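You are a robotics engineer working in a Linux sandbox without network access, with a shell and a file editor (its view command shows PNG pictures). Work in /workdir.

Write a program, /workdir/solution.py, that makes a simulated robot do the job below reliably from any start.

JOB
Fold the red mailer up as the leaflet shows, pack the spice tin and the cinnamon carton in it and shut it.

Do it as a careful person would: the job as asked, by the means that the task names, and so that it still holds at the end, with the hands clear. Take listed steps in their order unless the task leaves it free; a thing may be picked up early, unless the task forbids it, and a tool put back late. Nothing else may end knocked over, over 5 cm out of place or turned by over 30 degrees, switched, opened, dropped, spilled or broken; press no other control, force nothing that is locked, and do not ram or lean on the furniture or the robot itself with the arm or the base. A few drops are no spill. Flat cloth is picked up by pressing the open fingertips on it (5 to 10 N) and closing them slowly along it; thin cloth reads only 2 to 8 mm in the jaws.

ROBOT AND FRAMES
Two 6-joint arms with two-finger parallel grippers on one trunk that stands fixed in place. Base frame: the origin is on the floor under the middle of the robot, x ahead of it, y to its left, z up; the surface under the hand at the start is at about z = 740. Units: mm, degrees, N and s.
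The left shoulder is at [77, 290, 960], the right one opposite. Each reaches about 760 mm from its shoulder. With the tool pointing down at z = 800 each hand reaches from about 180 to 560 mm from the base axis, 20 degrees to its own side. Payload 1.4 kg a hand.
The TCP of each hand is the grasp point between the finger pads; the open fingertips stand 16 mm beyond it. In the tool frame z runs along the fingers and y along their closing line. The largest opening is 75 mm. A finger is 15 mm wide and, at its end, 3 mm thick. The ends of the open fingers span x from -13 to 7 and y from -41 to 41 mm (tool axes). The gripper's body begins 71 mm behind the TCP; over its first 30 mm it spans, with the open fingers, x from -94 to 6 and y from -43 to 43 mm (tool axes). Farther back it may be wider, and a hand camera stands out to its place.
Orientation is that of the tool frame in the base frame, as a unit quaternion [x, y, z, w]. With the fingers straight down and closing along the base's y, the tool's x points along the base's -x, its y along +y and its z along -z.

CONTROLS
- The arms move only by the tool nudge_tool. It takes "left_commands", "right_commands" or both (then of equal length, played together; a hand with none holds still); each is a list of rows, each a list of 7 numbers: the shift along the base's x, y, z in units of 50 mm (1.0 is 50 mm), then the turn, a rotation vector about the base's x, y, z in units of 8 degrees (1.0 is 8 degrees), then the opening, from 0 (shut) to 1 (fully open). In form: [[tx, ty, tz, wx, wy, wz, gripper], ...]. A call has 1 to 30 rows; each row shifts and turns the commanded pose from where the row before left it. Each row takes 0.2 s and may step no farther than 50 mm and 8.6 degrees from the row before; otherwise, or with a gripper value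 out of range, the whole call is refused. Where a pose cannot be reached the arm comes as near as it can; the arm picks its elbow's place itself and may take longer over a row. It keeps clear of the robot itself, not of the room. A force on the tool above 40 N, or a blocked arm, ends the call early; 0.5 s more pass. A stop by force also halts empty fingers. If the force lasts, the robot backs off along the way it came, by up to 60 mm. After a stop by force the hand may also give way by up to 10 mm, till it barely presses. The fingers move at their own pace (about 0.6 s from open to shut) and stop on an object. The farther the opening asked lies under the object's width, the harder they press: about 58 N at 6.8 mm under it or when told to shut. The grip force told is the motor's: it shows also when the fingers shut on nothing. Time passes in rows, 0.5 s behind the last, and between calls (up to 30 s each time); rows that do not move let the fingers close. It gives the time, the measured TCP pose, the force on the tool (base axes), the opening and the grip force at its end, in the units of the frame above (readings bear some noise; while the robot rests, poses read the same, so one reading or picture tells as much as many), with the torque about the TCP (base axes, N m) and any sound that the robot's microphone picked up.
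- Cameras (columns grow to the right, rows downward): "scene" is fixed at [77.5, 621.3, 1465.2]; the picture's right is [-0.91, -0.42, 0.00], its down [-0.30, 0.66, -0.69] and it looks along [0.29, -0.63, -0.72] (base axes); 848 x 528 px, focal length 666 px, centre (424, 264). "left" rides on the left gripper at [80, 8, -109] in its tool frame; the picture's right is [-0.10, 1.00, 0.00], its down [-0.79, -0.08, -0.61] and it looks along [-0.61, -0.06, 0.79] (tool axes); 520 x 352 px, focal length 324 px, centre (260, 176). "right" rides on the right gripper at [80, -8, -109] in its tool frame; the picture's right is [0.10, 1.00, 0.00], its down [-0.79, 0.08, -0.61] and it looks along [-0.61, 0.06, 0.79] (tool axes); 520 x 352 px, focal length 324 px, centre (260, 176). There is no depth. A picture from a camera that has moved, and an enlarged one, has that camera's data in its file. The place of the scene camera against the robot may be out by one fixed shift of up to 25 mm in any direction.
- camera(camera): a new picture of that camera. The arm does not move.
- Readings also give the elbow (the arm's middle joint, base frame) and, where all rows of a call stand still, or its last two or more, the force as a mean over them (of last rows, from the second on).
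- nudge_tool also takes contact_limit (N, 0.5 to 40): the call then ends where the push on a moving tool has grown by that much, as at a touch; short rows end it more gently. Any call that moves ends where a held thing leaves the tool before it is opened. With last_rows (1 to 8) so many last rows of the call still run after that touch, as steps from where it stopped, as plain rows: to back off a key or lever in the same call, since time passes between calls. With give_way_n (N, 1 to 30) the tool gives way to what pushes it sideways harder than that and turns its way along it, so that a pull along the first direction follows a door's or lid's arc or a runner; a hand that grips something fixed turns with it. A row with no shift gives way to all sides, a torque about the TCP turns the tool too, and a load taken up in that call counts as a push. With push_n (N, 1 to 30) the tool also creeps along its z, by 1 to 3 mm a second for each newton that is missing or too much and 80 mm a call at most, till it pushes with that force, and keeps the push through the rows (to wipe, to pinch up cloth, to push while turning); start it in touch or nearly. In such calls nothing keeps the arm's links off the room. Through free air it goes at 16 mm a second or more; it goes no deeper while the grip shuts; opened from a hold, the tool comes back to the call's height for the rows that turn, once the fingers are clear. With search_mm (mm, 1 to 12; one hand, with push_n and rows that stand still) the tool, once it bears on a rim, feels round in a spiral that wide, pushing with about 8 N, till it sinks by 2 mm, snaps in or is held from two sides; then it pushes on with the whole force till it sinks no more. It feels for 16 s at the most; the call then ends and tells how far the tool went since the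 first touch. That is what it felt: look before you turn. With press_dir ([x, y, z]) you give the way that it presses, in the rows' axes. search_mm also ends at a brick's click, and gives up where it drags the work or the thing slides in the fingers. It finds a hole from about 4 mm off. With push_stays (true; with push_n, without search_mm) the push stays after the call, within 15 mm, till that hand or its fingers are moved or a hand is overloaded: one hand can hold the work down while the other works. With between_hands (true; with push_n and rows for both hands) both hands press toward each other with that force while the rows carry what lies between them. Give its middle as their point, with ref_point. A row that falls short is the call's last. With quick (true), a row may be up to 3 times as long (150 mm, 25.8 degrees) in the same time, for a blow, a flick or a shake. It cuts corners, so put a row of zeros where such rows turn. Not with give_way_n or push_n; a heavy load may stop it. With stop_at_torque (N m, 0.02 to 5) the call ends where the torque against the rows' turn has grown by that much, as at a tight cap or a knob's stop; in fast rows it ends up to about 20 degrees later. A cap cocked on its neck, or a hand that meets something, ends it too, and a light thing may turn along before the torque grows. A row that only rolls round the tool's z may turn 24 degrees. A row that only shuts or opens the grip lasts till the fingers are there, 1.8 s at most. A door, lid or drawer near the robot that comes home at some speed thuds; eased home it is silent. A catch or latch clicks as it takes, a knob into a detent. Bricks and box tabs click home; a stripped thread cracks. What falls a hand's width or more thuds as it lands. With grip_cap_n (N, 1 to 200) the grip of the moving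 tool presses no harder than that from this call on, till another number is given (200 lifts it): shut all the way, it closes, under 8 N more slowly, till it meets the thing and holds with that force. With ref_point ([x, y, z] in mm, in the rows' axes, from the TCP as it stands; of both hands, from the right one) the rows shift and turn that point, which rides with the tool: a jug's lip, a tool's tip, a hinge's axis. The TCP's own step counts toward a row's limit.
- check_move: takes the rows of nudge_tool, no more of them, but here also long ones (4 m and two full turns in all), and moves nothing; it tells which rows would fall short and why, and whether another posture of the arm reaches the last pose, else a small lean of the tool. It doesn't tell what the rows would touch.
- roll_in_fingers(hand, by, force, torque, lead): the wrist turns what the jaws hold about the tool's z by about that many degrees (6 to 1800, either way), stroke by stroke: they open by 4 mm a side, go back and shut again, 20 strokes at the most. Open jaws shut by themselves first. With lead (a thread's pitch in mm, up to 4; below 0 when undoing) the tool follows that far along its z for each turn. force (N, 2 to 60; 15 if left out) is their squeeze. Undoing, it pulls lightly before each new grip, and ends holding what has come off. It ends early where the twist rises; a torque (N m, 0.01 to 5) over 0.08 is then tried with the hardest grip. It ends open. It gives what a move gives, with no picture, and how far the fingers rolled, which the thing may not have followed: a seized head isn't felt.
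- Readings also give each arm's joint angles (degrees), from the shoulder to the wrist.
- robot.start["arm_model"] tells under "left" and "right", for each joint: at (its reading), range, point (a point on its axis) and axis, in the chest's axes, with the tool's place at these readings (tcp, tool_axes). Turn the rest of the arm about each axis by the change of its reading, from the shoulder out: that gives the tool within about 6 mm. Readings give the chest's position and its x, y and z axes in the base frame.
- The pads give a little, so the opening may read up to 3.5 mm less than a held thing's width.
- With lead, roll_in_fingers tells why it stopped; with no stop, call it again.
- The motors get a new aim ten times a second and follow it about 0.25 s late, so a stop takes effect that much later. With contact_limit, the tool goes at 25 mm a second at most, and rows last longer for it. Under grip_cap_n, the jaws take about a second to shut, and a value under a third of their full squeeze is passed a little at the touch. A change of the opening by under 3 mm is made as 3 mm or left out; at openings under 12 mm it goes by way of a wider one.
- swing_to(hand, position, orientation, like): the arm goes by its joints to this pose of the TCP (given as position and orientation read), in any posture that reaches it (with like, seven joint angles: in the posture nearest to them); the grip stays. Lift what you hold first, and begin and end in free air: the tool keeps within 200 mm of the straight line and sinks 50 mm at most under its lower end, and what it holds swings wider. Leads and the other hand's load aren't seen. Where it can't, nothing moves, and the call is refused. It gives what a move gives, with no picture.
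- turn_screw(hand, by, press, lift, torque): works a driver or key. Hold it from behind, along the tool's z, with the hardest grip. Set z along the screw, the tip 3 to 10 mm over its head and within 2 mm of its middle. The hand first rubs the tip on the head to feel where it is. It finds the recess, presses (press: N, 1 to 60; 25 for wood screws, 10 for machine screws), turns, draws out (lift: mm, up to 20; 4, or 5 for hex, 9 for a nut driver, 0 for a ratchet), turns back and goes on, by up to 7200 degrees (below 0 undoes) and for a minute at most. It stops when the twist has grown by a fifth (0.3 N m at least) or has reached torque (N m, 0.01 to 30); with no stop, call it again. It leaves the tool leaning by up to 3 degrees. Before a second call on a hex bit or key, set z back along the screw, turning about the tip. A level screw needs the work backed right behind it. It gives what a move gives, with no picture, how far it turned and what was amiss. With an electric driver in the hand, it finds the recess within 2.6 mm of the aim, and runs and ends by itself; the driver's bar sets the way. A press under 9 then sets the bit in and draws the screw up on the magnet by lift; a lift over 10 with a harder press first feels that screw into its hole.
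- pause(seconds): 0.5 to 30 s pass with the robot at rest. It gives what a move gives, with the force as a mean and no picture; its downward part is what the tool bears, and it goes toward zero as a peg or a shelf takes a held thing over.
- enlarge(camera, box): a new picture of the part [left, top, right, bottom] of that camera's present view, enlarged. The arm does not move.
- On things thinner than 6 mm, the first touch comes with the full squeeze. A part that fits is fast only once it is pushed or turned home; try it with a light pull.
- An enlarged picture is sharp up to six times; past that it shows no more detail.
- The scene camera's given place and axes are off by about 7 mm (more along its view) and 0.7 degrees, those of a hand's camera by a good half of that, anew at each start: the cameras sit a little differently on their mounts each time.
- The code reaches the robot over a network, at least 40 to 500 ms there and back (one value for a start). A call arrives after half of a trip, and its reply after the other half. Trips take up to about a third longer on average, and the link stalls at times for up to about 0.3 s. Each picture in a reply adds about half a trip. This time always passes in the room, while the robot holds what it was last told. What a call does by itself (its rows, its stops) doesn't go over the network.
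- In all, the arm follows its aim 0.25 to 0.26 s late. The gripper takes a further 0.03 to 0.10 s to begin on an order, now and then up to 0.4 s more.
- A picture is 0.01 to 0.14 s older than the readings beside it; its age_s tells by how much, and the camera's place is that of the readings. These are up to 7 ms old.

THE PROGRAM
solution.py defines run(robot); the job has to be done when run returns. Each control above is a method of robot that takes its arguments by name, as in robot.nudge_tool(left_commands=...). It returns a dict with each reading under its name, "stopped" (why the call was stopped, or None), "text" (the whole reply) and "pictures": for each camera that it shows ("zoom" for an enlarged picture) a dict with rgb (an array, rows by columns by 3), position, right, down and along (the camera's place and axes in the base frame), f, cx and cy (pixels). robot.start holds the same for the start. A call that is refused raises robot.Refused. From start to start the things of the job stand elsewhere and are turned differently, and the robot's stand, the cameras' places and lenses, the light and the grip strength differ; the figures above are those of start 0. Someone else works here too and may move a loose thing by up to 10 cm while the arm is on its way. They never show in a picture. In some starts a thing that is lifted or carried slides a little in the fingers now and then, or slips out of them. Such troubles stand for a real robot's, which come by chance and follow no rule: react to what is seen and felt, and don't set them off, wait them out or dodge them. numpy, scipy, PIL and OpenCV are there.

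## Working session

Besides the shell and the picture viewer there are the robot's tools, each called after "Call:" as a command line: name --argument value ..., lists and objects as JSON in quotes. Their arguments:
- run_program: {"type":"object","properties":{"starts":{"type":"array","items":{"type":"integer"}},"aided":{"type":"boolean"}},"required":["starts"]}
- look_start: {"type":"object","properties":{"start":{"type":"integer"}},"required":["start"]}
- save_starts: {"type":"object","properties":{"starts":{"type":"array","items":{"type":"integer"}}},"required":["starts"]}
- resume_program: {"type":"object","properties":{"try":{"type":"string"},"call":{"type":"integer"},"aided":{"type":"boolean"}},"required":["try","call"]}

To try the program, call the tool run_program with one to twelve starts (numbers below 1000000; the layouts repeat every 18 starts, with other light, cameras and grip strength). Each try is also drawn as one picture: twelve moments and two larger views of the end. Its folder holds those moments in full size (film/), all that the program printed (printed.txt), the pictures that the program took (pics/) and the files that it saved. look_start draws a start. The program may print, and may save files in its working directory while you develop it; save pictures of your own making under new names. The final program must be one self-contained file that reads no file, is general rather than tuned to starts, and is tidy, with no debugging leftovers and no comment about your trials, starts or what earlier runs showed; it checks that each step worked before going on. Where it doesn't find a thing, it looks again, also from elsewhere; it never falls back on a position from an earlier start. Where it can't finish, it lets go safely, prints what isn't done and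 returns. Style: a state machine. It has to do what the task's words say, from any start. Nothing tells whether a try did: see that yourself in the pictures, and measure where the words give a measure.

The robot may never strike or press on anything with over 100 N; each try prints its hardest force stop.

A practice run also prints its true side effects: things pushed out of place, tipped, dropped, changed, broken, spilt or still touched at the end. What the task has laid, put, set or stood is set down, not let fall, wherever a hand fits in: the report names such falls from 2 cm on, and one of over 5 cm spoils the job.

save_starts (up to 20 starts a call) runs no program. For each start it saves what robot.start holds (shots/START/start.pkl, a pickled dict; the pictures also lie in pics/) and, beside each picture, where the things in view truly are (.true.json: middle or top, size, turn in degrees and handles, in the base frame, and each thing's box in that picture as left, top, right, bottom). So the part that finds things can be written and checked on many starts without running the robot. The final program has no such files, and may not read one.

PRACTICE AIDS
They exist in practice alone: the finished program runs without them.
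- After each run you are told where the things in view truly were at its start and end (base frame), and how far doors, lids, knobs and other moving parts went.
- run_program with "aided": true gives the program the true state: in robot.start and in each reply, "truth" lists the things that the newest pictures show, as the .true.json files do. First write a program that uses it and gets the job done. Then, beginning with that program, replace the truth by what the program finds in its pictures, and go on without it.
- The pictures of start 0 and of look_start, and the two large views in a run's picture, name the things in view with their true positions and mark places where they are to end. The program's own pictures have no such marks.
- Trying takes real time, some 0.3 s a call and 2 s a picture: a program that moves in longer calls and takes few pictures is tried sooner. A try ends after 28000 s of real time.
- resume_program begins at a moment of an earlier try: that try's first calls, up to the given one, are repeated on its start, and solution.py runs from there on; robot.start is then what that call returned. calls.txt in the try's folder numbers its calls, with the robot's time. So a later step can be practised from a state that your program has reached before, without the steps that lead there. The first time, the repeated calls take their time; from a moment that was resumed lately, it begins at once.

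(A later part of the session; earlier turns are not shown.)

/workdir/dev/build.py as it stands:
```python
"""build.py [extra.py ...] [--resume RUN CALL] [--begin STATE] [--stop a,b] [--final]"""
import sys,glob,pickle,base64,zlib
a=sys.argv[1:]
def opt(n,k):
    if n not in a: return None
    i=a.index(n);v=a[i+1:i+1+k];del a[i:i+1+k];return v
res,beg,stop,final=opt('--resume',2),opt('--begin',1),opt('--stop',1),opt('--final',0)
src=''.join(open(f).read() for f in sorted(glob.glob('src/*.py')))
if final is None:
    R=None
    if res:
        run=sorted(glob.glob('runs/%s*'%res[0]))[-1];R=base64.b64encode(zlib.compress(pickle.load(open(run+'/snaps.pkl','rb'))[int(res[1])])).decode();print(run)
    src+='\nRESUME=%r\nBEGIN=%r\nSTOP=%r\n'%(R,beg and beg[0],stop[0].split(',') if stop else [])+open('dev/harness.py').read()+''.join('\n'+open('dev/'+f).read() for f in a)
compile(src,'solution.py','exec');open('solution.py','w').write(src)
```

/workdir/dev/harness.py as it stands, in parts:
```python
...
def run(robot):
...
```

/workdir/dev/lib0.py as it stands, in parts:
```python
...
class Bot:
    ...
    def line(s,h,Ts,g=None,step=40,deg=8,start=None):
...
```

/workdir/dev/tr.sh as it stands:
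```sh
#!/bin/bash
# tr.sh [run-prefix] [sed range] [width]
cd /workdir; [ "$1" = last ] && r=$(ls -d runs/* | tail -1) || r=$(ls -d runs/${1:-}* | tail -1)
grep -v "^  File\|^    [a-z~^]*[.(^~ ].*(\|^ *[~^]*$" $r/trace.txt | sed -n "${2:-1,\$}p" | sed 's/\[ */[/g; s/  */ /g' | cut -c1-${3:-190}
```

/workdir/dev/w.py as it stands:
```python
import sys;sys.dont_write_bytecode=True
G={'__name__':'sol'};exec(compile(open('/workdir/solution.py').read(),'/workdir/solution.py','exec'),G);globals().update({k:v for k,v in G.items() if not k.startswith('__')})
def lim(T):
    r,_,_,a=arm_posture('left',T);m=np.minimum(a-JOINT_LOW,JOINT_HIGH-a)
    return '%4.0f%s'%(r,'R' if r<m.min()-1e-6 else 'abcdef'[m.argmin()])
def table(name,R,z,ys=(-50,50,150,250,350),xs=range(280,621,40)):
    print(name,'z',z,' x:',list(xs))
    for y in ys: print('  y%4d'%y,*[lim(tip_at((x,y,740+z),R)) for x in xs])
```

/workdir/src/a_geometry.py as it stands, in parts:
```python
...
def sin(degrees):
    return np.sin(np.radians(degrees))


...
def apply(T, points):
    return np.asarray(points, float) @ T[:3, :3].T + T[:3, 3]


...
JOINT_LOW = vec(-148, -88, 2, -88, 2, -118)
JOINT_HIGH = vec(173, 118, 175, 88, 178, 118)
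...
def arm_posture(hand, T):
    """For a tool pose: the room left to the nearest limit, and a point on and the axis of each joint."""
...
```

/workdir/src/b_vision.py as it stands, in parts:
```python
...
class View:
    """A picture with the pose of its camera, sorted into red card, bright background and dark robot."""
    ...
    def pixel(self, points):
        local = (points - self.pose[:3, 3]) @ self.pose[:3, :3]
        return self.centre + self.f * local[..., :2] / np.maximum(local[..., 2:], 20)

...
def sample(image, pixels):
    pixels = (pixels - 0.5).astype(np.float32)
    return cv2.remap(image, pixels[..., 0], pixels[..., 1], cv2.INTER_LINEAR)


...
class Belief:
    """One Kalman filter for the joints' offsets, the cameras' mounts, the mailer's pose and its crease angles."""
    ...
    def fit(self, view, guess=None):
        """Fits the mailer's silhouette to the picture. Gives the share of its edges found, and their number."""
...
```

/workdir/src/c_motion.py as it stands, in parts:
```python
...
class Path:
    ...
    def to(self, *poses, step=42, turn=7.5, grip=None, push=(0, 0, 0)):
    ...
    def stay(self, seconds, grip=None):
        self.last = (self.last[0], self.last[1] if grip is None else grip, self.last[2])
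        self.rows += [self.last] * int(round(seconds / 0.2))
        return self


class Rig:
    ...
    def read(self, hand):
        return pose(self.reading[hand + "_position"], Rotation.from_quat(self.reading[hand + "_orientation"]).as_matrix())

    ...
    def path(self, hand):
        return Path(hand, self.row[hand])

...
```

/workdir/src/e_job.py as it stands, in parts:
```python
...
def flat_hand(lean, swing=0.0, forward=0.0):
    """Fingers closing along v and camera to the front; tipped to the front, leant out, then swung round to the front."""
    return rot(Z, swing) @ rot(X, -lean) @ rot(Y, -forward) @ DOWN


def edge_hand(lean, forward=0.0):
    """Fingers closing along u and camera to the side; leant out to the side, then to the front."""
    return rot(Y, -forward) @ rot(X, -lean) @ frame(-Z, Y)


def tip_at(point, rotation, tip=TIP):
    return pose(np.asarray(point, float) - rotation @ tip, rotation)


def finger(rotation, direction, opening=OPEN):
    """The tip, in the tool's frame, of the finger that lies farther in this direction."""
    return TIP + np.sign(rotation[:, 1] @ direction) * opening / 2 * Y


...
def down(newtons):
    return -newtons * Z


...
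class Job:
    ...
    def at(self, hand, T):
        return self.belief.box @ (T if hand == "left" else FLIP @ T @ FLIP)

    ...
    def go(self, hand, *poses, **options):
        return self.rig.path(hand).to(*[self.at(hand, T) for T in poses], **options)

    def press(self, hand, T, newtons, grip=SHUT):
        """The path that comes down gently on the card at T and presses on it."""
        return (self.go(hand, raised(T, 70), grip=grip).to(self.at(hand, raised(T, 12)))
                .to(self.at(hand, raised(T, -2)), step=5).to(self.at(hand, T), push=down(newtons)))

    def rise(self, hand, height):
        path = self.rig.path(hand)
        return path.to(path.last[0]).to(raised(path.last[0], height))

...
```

```bash
cd /workdir && dev/tr.sh last '1,$' 300 | grep -v "camera\|pause\|enlarge" | sed 's/LLW=20 //; s/RLW=-7//; s/BW=56 FW=91 LBE=-2//; s/RBE=82 RFE=86//'
```

```text
--- exp @99
100 239.0 exp l:[-20 94 13] lag[-2 2 -1] F[0 0 1] w40 [404 0 741 1 t0]  LFE=90 LIW=110 LOW=90 LWT=69  
101 243.5 exp l:[-21 95 11] lag[-1 1 1] F[1 1 2] w9 [404 0 741 1 t0]  LFE=90 LIW=110 LOW=90 LWT=70  
22.1
102 245.9 exp l:[-21 95 11] lag[-1 1 1] F[0 0 1] w9 [404 1 741 1 t0]  LFE=90 LIW=110 LOW=90 LWT=70  
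22.1
103 248.3 exp l:[-21 95 11] lag[-1 1 1] F[0 0 2] w9 [404 1 741 1 t0]  LFE=90 LIW=110 LOW=90 LWT=70  
22.2
104 250.6 exp l:[-21 95 11] lag[-1 1 1] F[-1 0 3] w9 [404 1 741 1 t0]  LFE=90 LIW=110 LOW=90 LWT=70  
22.2
105 253.0 exp l:[-21 95 11] lag[-1 1 1] F[0 0 2] w9 [404 1 741 1 t0]  LFE=90 LIW=110 LOW=90 LWT=70  
28.2
106 255.3 exp l:[-21 95 11] lag[-1 1 1] F[-1 1 2] w8 [404 1 741 1 t0]  LFE=90 LIW=110 LOW=90 LWT=70  
58.1
107 257.7 exp l:[-21 95 11] lag[-1 1 1] F[0 1 2] w9 [404 1 741 1 t0]  LFE=90 LIW=110 LOW=90 LWT=70  
6.9
108 259.3 exp l:[-21 95 11] lag[-1 1 1] F[0 1 1] w30 [404 1 741 1 t0]  LFE=90 LIW=108 LOW=90 LWT=70  
109 260.8 exp l:[-17 95 106] lag[-5 2 1] F[2 -1 -2] w30 [404 1 741 1 t0]  LFE=90 LIW=108 LOW=90 LWT=70  
110 265.6 exp l:[-2 92 71] lag[2 0 -2] F[-3 2 8] w0 [404 1 741 1 t0]  LFE=90 LIW=107 LOW=90 LWT=70  
111 267.1 exp l:[-3 92 70] lag[3 0 -1] F[-1 0 15] w0 [404 1 741 1 t0]  LFE=90 LIW=107 LOW=90 LWT=70  
112 268.7 exp l:[-3 92 69] lag[3 0 0] F[-2 1 24] w0 [404 1 741 1 t0]  LFE=90 LIW=106 LOW=90 LWT=71  
113 270.3 exp l:[-6 95 63] lag[6 -3 6] F[1 -2 29] w0 [404 1 741 1 t0]  LFE=90 LIW=106 LOW=90 LWT=71  
114 273.0 exp l:[0 90 119] lag[0 2 0] F[0 -1 -2] w0 [404 1 741 1 t0]  LFE=90 LIW=107 LOW=90 LWT=70  
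--- end @114
```

```bash
cd /workdir && ls runs/023_start0/pics | head -30 | tr '\n' ' '; cat > dev/ld.py <<'E'
exec(open('/workdir/dev/w.py').read())
import json,pickle,glob
from PIL import Image
def load_view(png):
    j=json.load(open(png[:-4]+'.json'));cam=png[:-4].split('_')[-1]
    j=j.get('camera_data',j);p=dict(j);p['rgb']=np.array(Image.open(png).convert('RGB'))
    return View(cam,p)
def load_belief(run,n):
    d=pickle.loads(pickle.load(open(glob.glob(f'/workdir/runs/{run}*')[0]+'/snaps.pkl','rb'))[n]);b=Belief.__new__(Belief);b.__dict__.update(d['belief']);return b,d
E
cat runs/023_start0/pics/$(ls runs/023_start0/pics | grep json | sed -n 8p) | head -c 600
```

```text
000_left.json 000_left.png 000_right.json 000_right.png 000_scene.json 000_scene.png 002_left.json 002_left.png 003_right.json 003_right.png 004_scene.json 004_scene.png 008_left.json 008_left.png 018_left.json 018_left.png 030_left.json 030_left.png 031_right.json 031_right.png 041_left.json 041_left.png 042_right.json 042_right.png 052_left.json 052_left.png 053_right.json 053_right.png 057_left.json 057_left.png {"position": [390.3, 116.4, 892.6], "right": [-0.0537, 0.9956, 0.0764], "down": [0.5303, -0.0363, 0.847], "along": [0.8461, 0.086, -0.5261], "f": 324.1, "cx": 260.0, "cy": 176.0, "age_s": 0.033}
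```

```bash
cd /workdir && cat > /tmp/r1.py <<'E'
exec(open('/workdir/dev/ld.py').read())
b,d=load_belief('023_start0',39);out=[]
for f,sg in(('052_left',1),('053_right',-1)):
    v=load_view(f'/workdir/runs/023_start0/pics/{f}.png');print(b.fit(v))
    us,vs=np.meshgrid(np.arange(-70,70,.125),sg*np.arange(110,75,-.125))
    im=sample(v.rgb,v.pixel(apply(b.box,np.dstack([us,vs,0*us+2.8]))))[...,::-1]*1.4
    im=np.ascontiguousarray(np.clip(im,0,255).astype(np.uint8))
    for k in range(80,110,5): y=int((110-k)*8);cv2.line(im,(0,y),(30,y),(0,255,255));cv2.line(im,(540,y),(580,y),(0,255,255));cv2.putText(im,str(k),(32,y+4),0,.4,(0,255,255))
    for k in range(-60,61,10): x=(k+70)*8;cv2.line(im,(x,0),(x,12),(0,255,255));cv2.putText(im,str(k),(x-8,24),0,.4,(0,255,255))
    out.append(im)
b,d=load_belief('023_start0',4)
v=load_view('/workdir/runs/023_start0/pics/002_left.png');print(b.fit(v))
us,vs=np.meshgrid(np.arange(-70,70,.125),np.arange(245,220,-.125))
im=sample(v.rgb,v.pixel(apply(b.box,np.dstack([us,vs,0*us+2.8]))))[...,::-1]*1.4;out.append(np.clip(im,0,255).astype(np.uint8))
cv2.imwrite('/workdir/pics/m.png',np.vstack(out))
E
python3 /tmp/r1.py
```

```text
Traceback (most recent call last):
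  File "/tmp/r1.py", line 4, in <module>
    v=load_view(f'/workdir/runs/023_start0/pics/{f}.png');print(b.fit(v))
                                                                ~~~~~^^^
  File "/workdir/solution.py", line 995, in fit_dbg
    cv2.imwrite(f'fit_{DEV.n:03d}_{view.camera}.jpg',im)
                       ^^^
NameError: name 'DEV' is not defined. Did you mean: 'Dev'?
```

View /workdir/pics/m.png

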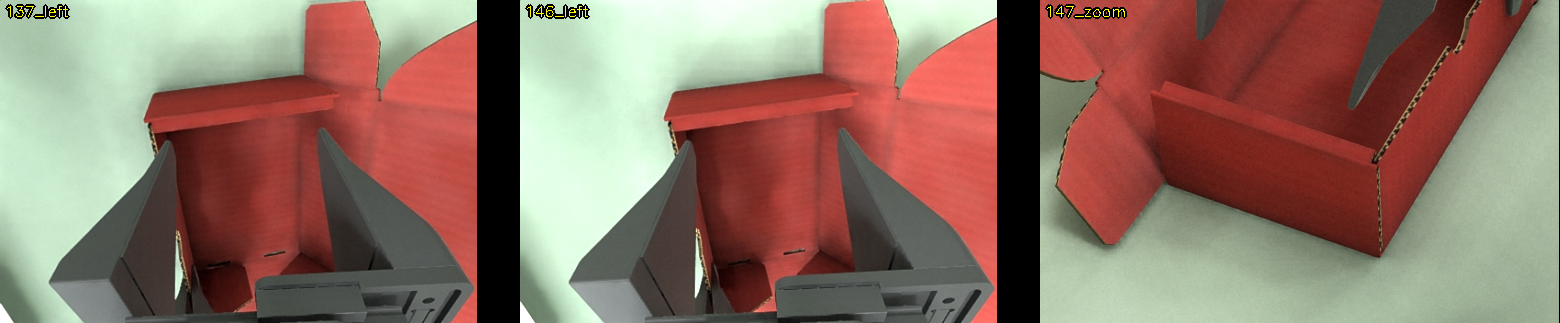

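```bash
cd /workdir && cat > dev/w.py <<'E'
import sys,glob;sys.dont_write_bytecode=True
G={'__name__':'sol'};exec(compile(''.join(open(f).read() for f in sorted(glob.glob('/workdir/src/*.py'))),'src','exec'),G);globals().update({k:v for k,v in G.items() if not k.startswith('__')})
def lim(T):
    r,_,_,a=arm_posture('left',T);m=np.minimum(a-JOINT_LOW,JOINT_HIGH-a)
    return '%4.0f%s'%(r,'R' if r<m.min()-1e-6 else 'abcdef'[m.argmin()])
def table(name,R,z,ys=(-50,50,150,250,350),xs=range(280,621,40)):
    print(name,'z',z,' x:',list(xs))
    for y in ys: print('  y%4d'%y,*[lim(tip_at((x,y,740+z),R)) for x in xs])
E
python3 /tmp/r1.py
```

```text
(np.float64(0.9436619718309859), 134)
(np.float64(0.937984496124031), 121)
(np.float64(0.9875776397515528), 159)
```

View /workdir/pics/m.png

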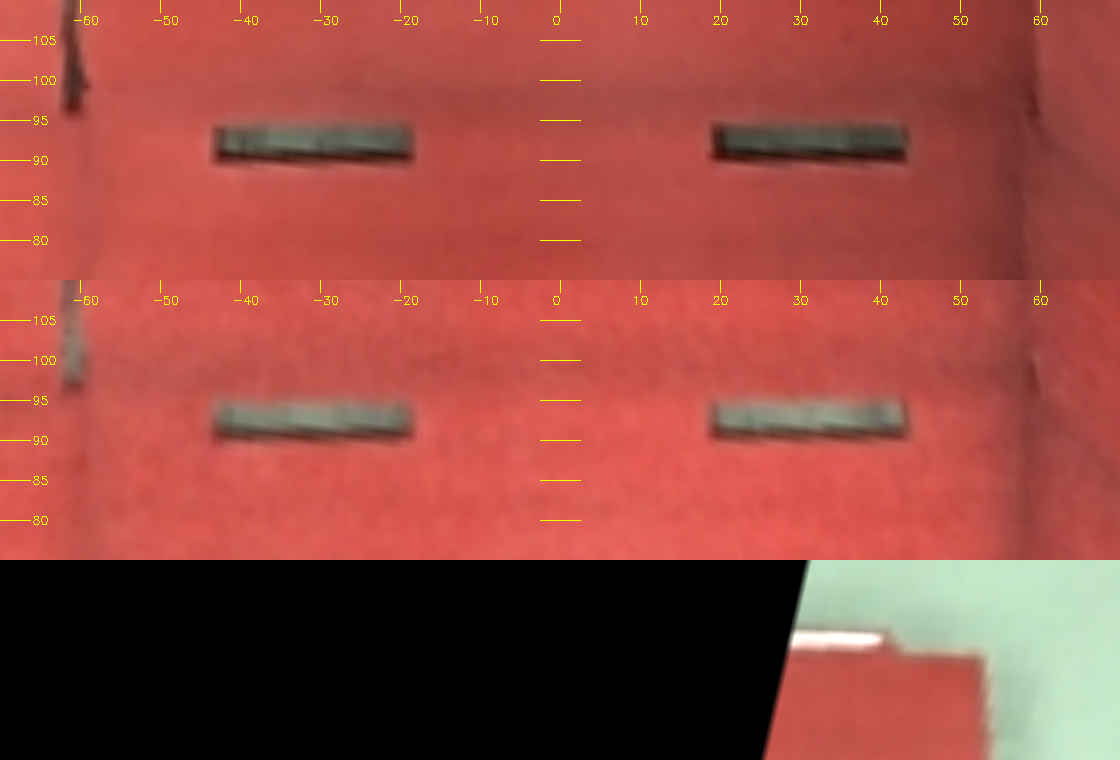

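```bash
cd /workdir && cat > dev/x4.py <<'E'
def exp(self):
    rig=self.rig;hand='left';u=-22
    def jaws(v, z, lean, opening):
        rotation = flat_hand(lean, 0, np.interp(lean, (0, 50), (20, 10)))
        return self.at(hand, tip_at((u, v, z), rotation, finger(rotation, -Y, opening)))
    rig.run(rig.path(hand).to(jaws(91,32,0,9),step=8))
    rig.run(rig.path(hand).stay(1.2,grip=0),grip_cap_n=32)
    for lean in(-6,-12,-18,-24):
        rig.run(rig.path(hand).to(jaws(91,31,lean,9+34*sin(-lean*.7)),turn=3,push=down(12)).stay(.4))
    rig.run(rig.path(hand).stay(.6,grip=45),grip_cap_n=200)
    rig.run(rig.path(hand).to(jaws(78,32,0,45)).to(jaws(78,110,0,45)))
    T=tip_at((0,92,69),edge_hand(15,5))
    rig.run(self.press(hand,T,8))
    for n in(16,24):
        rig.run(self.go(hand,T,push=down(n)).stay(.4))
    rig.run(self.rise(hand,50))
Job.exp=exp
E
python3 dev/build.py x4.py --resume 029_start0 99 --begin exp
```

```text
runs/029_start0
```

Call:
resume_program --try "029_start0" --call 99 --aided true

```text
start 0: the program ran to its end; ended at 263 s after 12 calls; force stops 0; side effects: parcel front is still touched; picture: runs/033_start0/film.png
truly, at the start (base frame, mm): red mailer middle [329.0, -13.0, 741.0], turned -80.0 degrees; spice tin middle [394.0, 370.0, 750.0], turned -121.0 degrees; red mailer inside top [333.0, -12.0, 743.0], turned -80.0 degrees; cinnamon carton middle [460.0, -387.0, 750.0], turned -71.0 degrees; red mailer left outer wall middle [307.0, 116.0, 741.0], turned to -0.0 degrees (shut 90.0, open 0.0); red mailer left wall top middle [301.0, 152.0, 741.0], turned to 0.0 degrees (shut 90.0, open 0.0); red mailer left inner wall middle [295.0, 186.0, 741.0], turned to 0.0 degrees (shut 90.0, open 0.0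); red mailer left back ear middle [398.0, 122.0, 741.0], turned to 0.0 degrees (shut 90.0, open 0.0); red mailer left front ear middle [220.0, 92.0, 741.0], turned to -0.0 degrees (shut 90.0, open 0.0); red mailer right outer wall middle [351.0, -142.0, 741.0], turned to -0.0 degrees (shut 90.0, open 0.0); red mailer right front ear middle [260.0, -148.0, 741.0], turned to -0.0 degrees (shut 90.0, open 0.0); red mailer right wall top middle [357.0, -177.0, 741.0], turned to 0.0 degrees (shut 90.0, open 0.0); red mailer right inner wall middle [363.0, -212.0, 741.0], turned to 0.0 degrees (shut 90.0, open 0.0); red mailer front wall middle [239.0, -28.0, 741.0], turned to 0.0 degrees (shut 90.0, open 0.0); red mailer back wall middle [420.0, 2.0, 741.0], turned to -0.0 degrees (shut 90.0, open 0.0); red mailer right back ear middle [438.0, -117.0, 741.0], turned to 0.0 degrees (shut 90.0, open 0.0)
truly, at the end (base frame, mm): red mailer middle [403.0, 1.0, 741.0], turned -89.0 degrees; spice tin middle [394.0, 370.0, 750.0], turned -121.0 degrees; red mailer inside top [407.0, 1.0, 743.0], turned -89.0 degrees; red mailer right front ear middle [373.0, -97.0, 772.0], turned to 85.8 degrees (shut 90.0, open 0.0); red mailer left wall top middle [402.0, 96.0, 806.0], turned to 90.5 degrees (shut 90.0, open 0.0); red mailer front wall middle [345.0, 0.0, 774.0], turned to 90.8 degrees (shut 90.0, open 0.0); red mailer right outer wall middle [405.0, -130.0, 742.0], turned to 0.7 degrees (shut 90.0, open 0.0); red mailer left inner wall middle [402.0, 92.0, 774.0], turned to 88.9 degrees (shut 90.0, open 0.0); red mailer left outer wall middle [402.0, 99.0, 774.0], turned to 89.6 degrees (shut 90.0, open 0.0); red mailer left front ear middle [370.0, 95.0, 772.0], turned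 to 89.5 degrees (shut 90.0, open 0.0); red mailer right back ear middle [460.0, -97.0, 782.0], turned to 82.3 degrees (shut 90.0, open 0.0); red mailer right wall top middle [406.0, -166.0, 742.0], turned to -0.4 degrees (shut 90.0, open 0.0); red mailer left lid wing middle [522.0, 112.0, 848.0], turned to 20.4 degrees (shut 90.0, open 0.0); red mailer left back ear middle [479.0, 123.0, 767.0], turned to -1.9 degrees (shut 90.0, open 0.0); red mailer right inner wall middle [407.0, -201.0, 743.0], turned to 0.6 degrees (shut 90.0, open 0.0); red mailer back wall middle [481.0, 2.0, 769.0], turned to 56.1 degrees (shut 90.0, open 0.0)
truly, parts that move: red mailer left outer wall turns from 90 (shut) to 0 (open) degrees: -0 at the start, -0 to 90.4 on the way, 89.6 at the end; red mailer left wall top turns from 90 (shut) to 0 (open) degrees: 0 at the start, 0 to 91.7 on the way, 90.5 at the end; red mailer left inner wall turns from 90 (shut) to 0 (open) degrees: 0 at the start, 0 to 110.5 on the way, 88.9 at the end; red mailer left back ear turns from 90 (shut) to 0 (open) degrees: 0 at the start, -2.4 to 0 on the way, -1.9 at the end; red mailer left front ear turns from 90 (shut) to 0 (open) degrees: -0 at the start, -0 to 90 on the way, 89.5 at the end; red mailer right outer wall turns from 90 (shut) to 0 (open) degrees: -0 at the start, -0 to 0.8 on the way, 0.7 at the end; red mailer right front ear turns from 90 (shut) to 0 (open) degrees: -0 at the start, -0 to 85.8 on the way, 85.8 at the end; red mailer right wall top turns from 90 (shut) to 0 (open) degrees: 0 at the start, -0.4 to 0 on the way, -0.4 at the end
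```

```bash
cd /workdir && dev/tr.sh last '1,$' 300 | grep -v "camera\|pause\|enlarge" | sed 's/LLW=20 //; s/RLW=-7//; s/BW=56 FW=91 LBE=-2//; s/RBE=82 RFE=86//'
```

```text
--- exp @99
100 239.0 exp l:[-22 95 30] lag[0 0 2] F[0 0 -3] w40 [404 0 741 1 t0]  LFE=90 LIW=110 LOW=90 LWT=69  
101 242.3 exp l:[-21 95 32] lag[-1 0 0] F[2 -1 1] w9 [404 0 742 1 t0]  LFE=90 LIW=110 LOW=90 LWT=70  
102 244.1 exp l:[-22 95 31] lag[0 1 1] F[-4 6 12] w10 [404 0 741 1 t0]  LFE=90 LIW=106 LOW=90 LWT=74  
103 245.8 exp l:[-22 96 31] lag[0 1 2] F[-2 7 13] w13 <heard:click, click> [404 0 741 1 t0]  LFE=90 LIW=97 LOW=90 LWT=83  
104 247.4 exp l:[-22 97 31] lag[0 2 3] F[-2 7 12] w17 [404 0 741 1 t0]  LFE=90 LIW=91 LOW=90 LWT=90  
105 249.2 exp l:[-22 98 31] lag[0 2 4] F[-1 7 12] w19 [404 0 741 1 t0]  LFE=90 LIW=89 LOW=90 LWT=92  
106 250.7 exp l:[-30 97 17] lag[8 2 18] F[2 1 5] w44 [404 0 742 1 t0]  LFE=90 LIW=89 LOW=90 LWT=90  
107 252.8 exp l:[-21 104 111] lag[-1 -3 -1] F[0 -1 0] w45 [403 1 741 1 t0]  LFE=90 LIW=89 LOW=90 LWT=90  
108 257.4 exp l:[-2 94 69] lag[2 -2 0] F[0 0 7] w0 [403 1 741 1 t0]  LFE=90 LIW=89 LOW=90 LWT=90  
109 258.9 exp l:[-2 94 68] lag[2 -2 1] F[-2 0 17] w0 [403 1 741 1 t0]  LFE=90 LIW=89 LOW=90 LWT=90  
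110 260.5 exp l:[-5 95 66] lag[5 -3 3] F[-1 0 25] w0 [403 1 741 1 t0]  LFE=90 LIW=89 LOW=90 LWT=90  
111 262.8 exp l:[-1 92 119] lag[1 0 0] F[-3 2 -3] w0 [403 1 741 1 t0]  LFE=90 LIW=89 LOW=90 LWT=90  
--- end @111
```

```bash
cd /workdir; wc -l src/*.py dev/*.py; cat src/a_geometry.py
```

```text
   175 src/a_geometry.py
   294 src/b_vision.py
   130 src/c_motion.py
   353 src/e_job.py
    16 dev/a1.py
    24 dev/a2.py
    21 dev/a3.py
    11 dev/a4.py
    18 dev/a5.py
    30 dev/a6.py
    31 dev/a7.py
    45 dev/a8.py
    14 dev/build.py
    28 dev/cl.py
    20 dev/e1.py
    19 dev/e2.py
    28 dev/e3.py
    23 dev/e4.py
    19 dev/e5.py
    30 dev/e6.py
    40 dev/geo0.py
    19 dev/hand.py
    66 dev/harness.py
     9 dev/ld.py
   133 dev/lib0.py
    14 dev/mk.py
    73 dev/mock.py
    19 dev/model.py
    23 dev/mont.py
    57 dev/pnp.py
    16 dev/rect.py
    18 dev/t1.py
     8 dev/w.py
    21 dev/x1.py
    14 dev/x2.py
    26 dev/x3.py
    17 dev/x4.py
  1902 total
import copy

import cv2
import numpy as np
from scipy.spatial.transform import Rotation

# ---------------------------------------------------------------- geometry (mm, degrees)

X, Y, Z = np.eye(3)
TABLE = 740.0
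HANDS = ("left", "right")
SIGN = {"left": 1, "right": -1}
OTHER = {"left": "right", "right": "left"}


def vec(*values):
    return np.array(values, float)


def unit(v):
    return np.asarray(v, float) / np.linalg.norm(v)


def sin(degrees):
    return np.sin(np.radians(degrees))


def cos(degrees):
    return np.cos(np.radians(degrees))


def rot(axis, degrees):
    return cv2.Rodrigues(np.asarray(axis, float) * np.radians(degrees))[0]


def turn_between(a, b):
    """Rotation vector, in degrees, that turns pose a into pose b."""
    return Rotation.from_matrix(b[:3, :3] @ a[:3, :3].T).as_rotvec(degrees=True)


def pose(position=(0, 0, 0), rotation=np.eye(3)):
    T = np.eye(4)
    T[:3, :3], T[:3, 3] = rotation, position
    return T


def inv(T):
    return pose(-T[:3, 3] @ T[:3, :3], T[:3, :3].T)


def apply(T, points):
    return np.asarray(points, float) @ T[:3, :3].T + T[:3, 3]


def about(point, axis, degrees):
    R = rot(axis, degrees)
    return pose(point - R @ point, R)


def twist(six):
    return pose(six[:3], rot(six[3:], 1.0))


def frame(z, x):
    z = unit(z)
    x = unit(x - z * np.dot(x, z))
    return np.column_stack([x, np.cross(z, x), z])


def blend(a, b, share):
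    return pose(a[:3, 3] + share * (b[:3, 3] - a[:3, 3]), rot(turn_between(a, b), share) @ a[:3, :3])


DOWN = frame(-Z, -X)

# ---------------------------------------------------------------- the arms

JOINT_LOW = vec(-148, -88, 2, -88, 2, -118)
JOINT_HIGH = vec(173, 118, 175, 88, 178, 118)
UPPER_ARM, FOREARM, WRIST_LINK = 264.0, 252.24, 73.9


def arm_posture(hand, T):
    """For a tool pose: the room left to the nearest limit, and a point on and the axis of each joint."""
    mirror = vec(1, SIGN[hand], 1)
    x, z = T[:3, 0] * mirror, T[:3, 2] * mirror
    base = vec(60, 300, 960)
    wrist = T[:3, 3] * mirror - 166.5 * z - 44 * x
    out = unit((wrist - base) * vec(1, 1, 0))
    across = vec(-out[1], out[0], 0)
    link = unit(z - (z @ across) * across)
    normal = np.cross(link, across)
    shoulder, fore_end = base + 20 * out, wrist - WRIST_LINK * link
    r, h = (fore_end - shoulder) @ out, (fore_end - shoulder)[2]
    bend = np.arccos(np.clip((r * r + h * h - UPPER_ARM ** 2 - FOREARM ** 2) / (2 * UPPER_ARM * FOREARM), -1, 1))
    lift = np.arctan2(r, h) - np.arctan2(FOREARM * np.sin(bend), UPPER_ARM + FOREARM * np.cos(bend))
    elbow = shoulder + UPPER_ARM * (np.sin(lift) * out + np.cos(lift) * Z)
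    pitch = np.arctan2(link @ out, link[2]) % (2 * np.pi)
    bend += np.radians(13.76)
    angles = np.degrees([-np.arctan2(out[1], out[0]), lift, bend, pitch - lift - bend,
                         np.arccos(-z @ across), np.arctan2(np.cross(normal, x) @ z, -normal @ x)])
    spare = min((angles - JOINT_LOW).min(), (JOINT_HIGH - angles).min(), (505 - np.hypot(r, h)) / 2)
    points = np.array([base, shoulder, elbow, fore_end, wrist, wrist]) * mirror
    axes = np.array([-Z, across, across, across, normal, -z]) * mirror * SIGN[hand]
    return spare, points, axes, angles


HULL = np.array([(x, side * y, z) for side in (1, -1)
                 for x, y, z in ((98, 20, -103), (98, 20, -131), (-94, 43, -54), (-94, 43, -101),
                                 (6, 43, -71), (-74, 25, -195), (-14, 25, -195))])
TRUNK_FRONT, TRUNK_TOP = 150.0, 880.0


def room(hand, T):
    """How far a tool pose keeps from the arm's limits (degrees) and from the trunk's plate (2 mm to a degree)."""
    hull = apply(T, HULL)
    return min(arm_posture(hand, T)[0], np.maximum(hull[:, 0] - TRUNK_FRONT, hull[:, 2] - TRUNK_TOP).min() / 2)


# ---------------------------------------------------------------- the mailer
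# Its frame lies on the table under the middle of the floor: u toward the lid, v to the left.

CARD = 2.8
HALF_DEPTH, HALF_WIDTH, HEIGHT, LID = 59.0, 98.3, 65.0, 114.5


def mirrored(half):
    return half + [(u, -v) for u, v in half[::-1] if v]


def blank_panels():
    """name: (parent, a point of its crease, its direction away from the crease, its outline), all when flat."""
    panels = {
        "floor": (None, (0, 0), (0, 0), mirrored([(59, 98.3), (-59, 98.3)])),
        "front": ("floor", (-59, 0), (-1, 0), mirrored([(-59, 95.5), (-124, 95.5), (-124, 10), (-117, 7), (-114, 0)])),
        "back": ("floor", (59, 0), (1, 0), mirrored([(124, 95.5), (59, 95.5)])),
        "lid": ("back", (124, 0), (1, 0), mirrored([(238.5, 87.8), (124, 87.8)])),
        "tuck": ("lid", (238.5, 0), (1, 0),
                 mirrored([(296.5, 59), (294.7, 68.2), (289.5, 76), (281.7, 81.2), (272.5, 83), (238.5, 83)])),
    }
    ear = [(121.3, 95), (119.3, 125.5), (106, 150.2), (65.3, 150.2), (62, 146.7), (62, 95)]
    wing = [(231.3, 87), (211.8, 143.3), (174.5, 143.3), (160, 134.5), (148.7, 124.8), (138.5, 114.5),
            (131, 105), (127.5, 96), (127.5, 87)]
    for side, s in SIGN.items():
        for name, parent, v, outline in (
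                ("front ear", "front", 95, [(-u, v) for u, v in ear]),
                ("back ear", "back", 95, ear),
                ("wing", "lid", 87, wing),
                ("outer", "floor", 98.3, [(60.2, 98.3), (60.2, 163.4), (-60.2, 163.4), (-60.2, 98.3)]),
                ("top", side + " outer", 163.4, [(56, 163.4), (56, 170.2), (-56, 170.2), (-56, 163.4)]),
                ("inner", side + " top", 170.2, [(56, 170.2), (52.7, 233.3), (-52.7, 233.3), (-56, 170.2)])):
            panels[f"{side} {name}"] = (parent, (0, s * v), (0, s), [(a, s * b) for a, b in outline])
    return {name: (parent, vec(*crease, CARD / 2), vec(*away, 0), np.array(outline, float))
            for name, (parent, crease, away, outline) in panels.items()}


PANELS = blank_panels()
CREASES = [name for name in PANELS if name != "floor"]
CREASE_AXIS = {name: np.cross(PANELS[name][2], Z) for name in CREASES}


def panel_poses(angles):
    """Where each panel's flat coordinates lie in the mailer's frame when it is folded by these angles."""
    poses = {"floor": np.eye(4)}
    for name in CREASES:
        parent, crease = PANELS[name][:2]
        poses[name] = poses[parent] @ about(crease, CREASE_AXIS[name], angles.get(name, 0.0))
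    return poses


def slab(outline, low, high):
    return np.array([[(u, v, z) for u, v in outline] for z in (low, high)], float)


SLABS = {name: slab(panel[3], 0, CARD) for name, panel in PANELS.items()}
```

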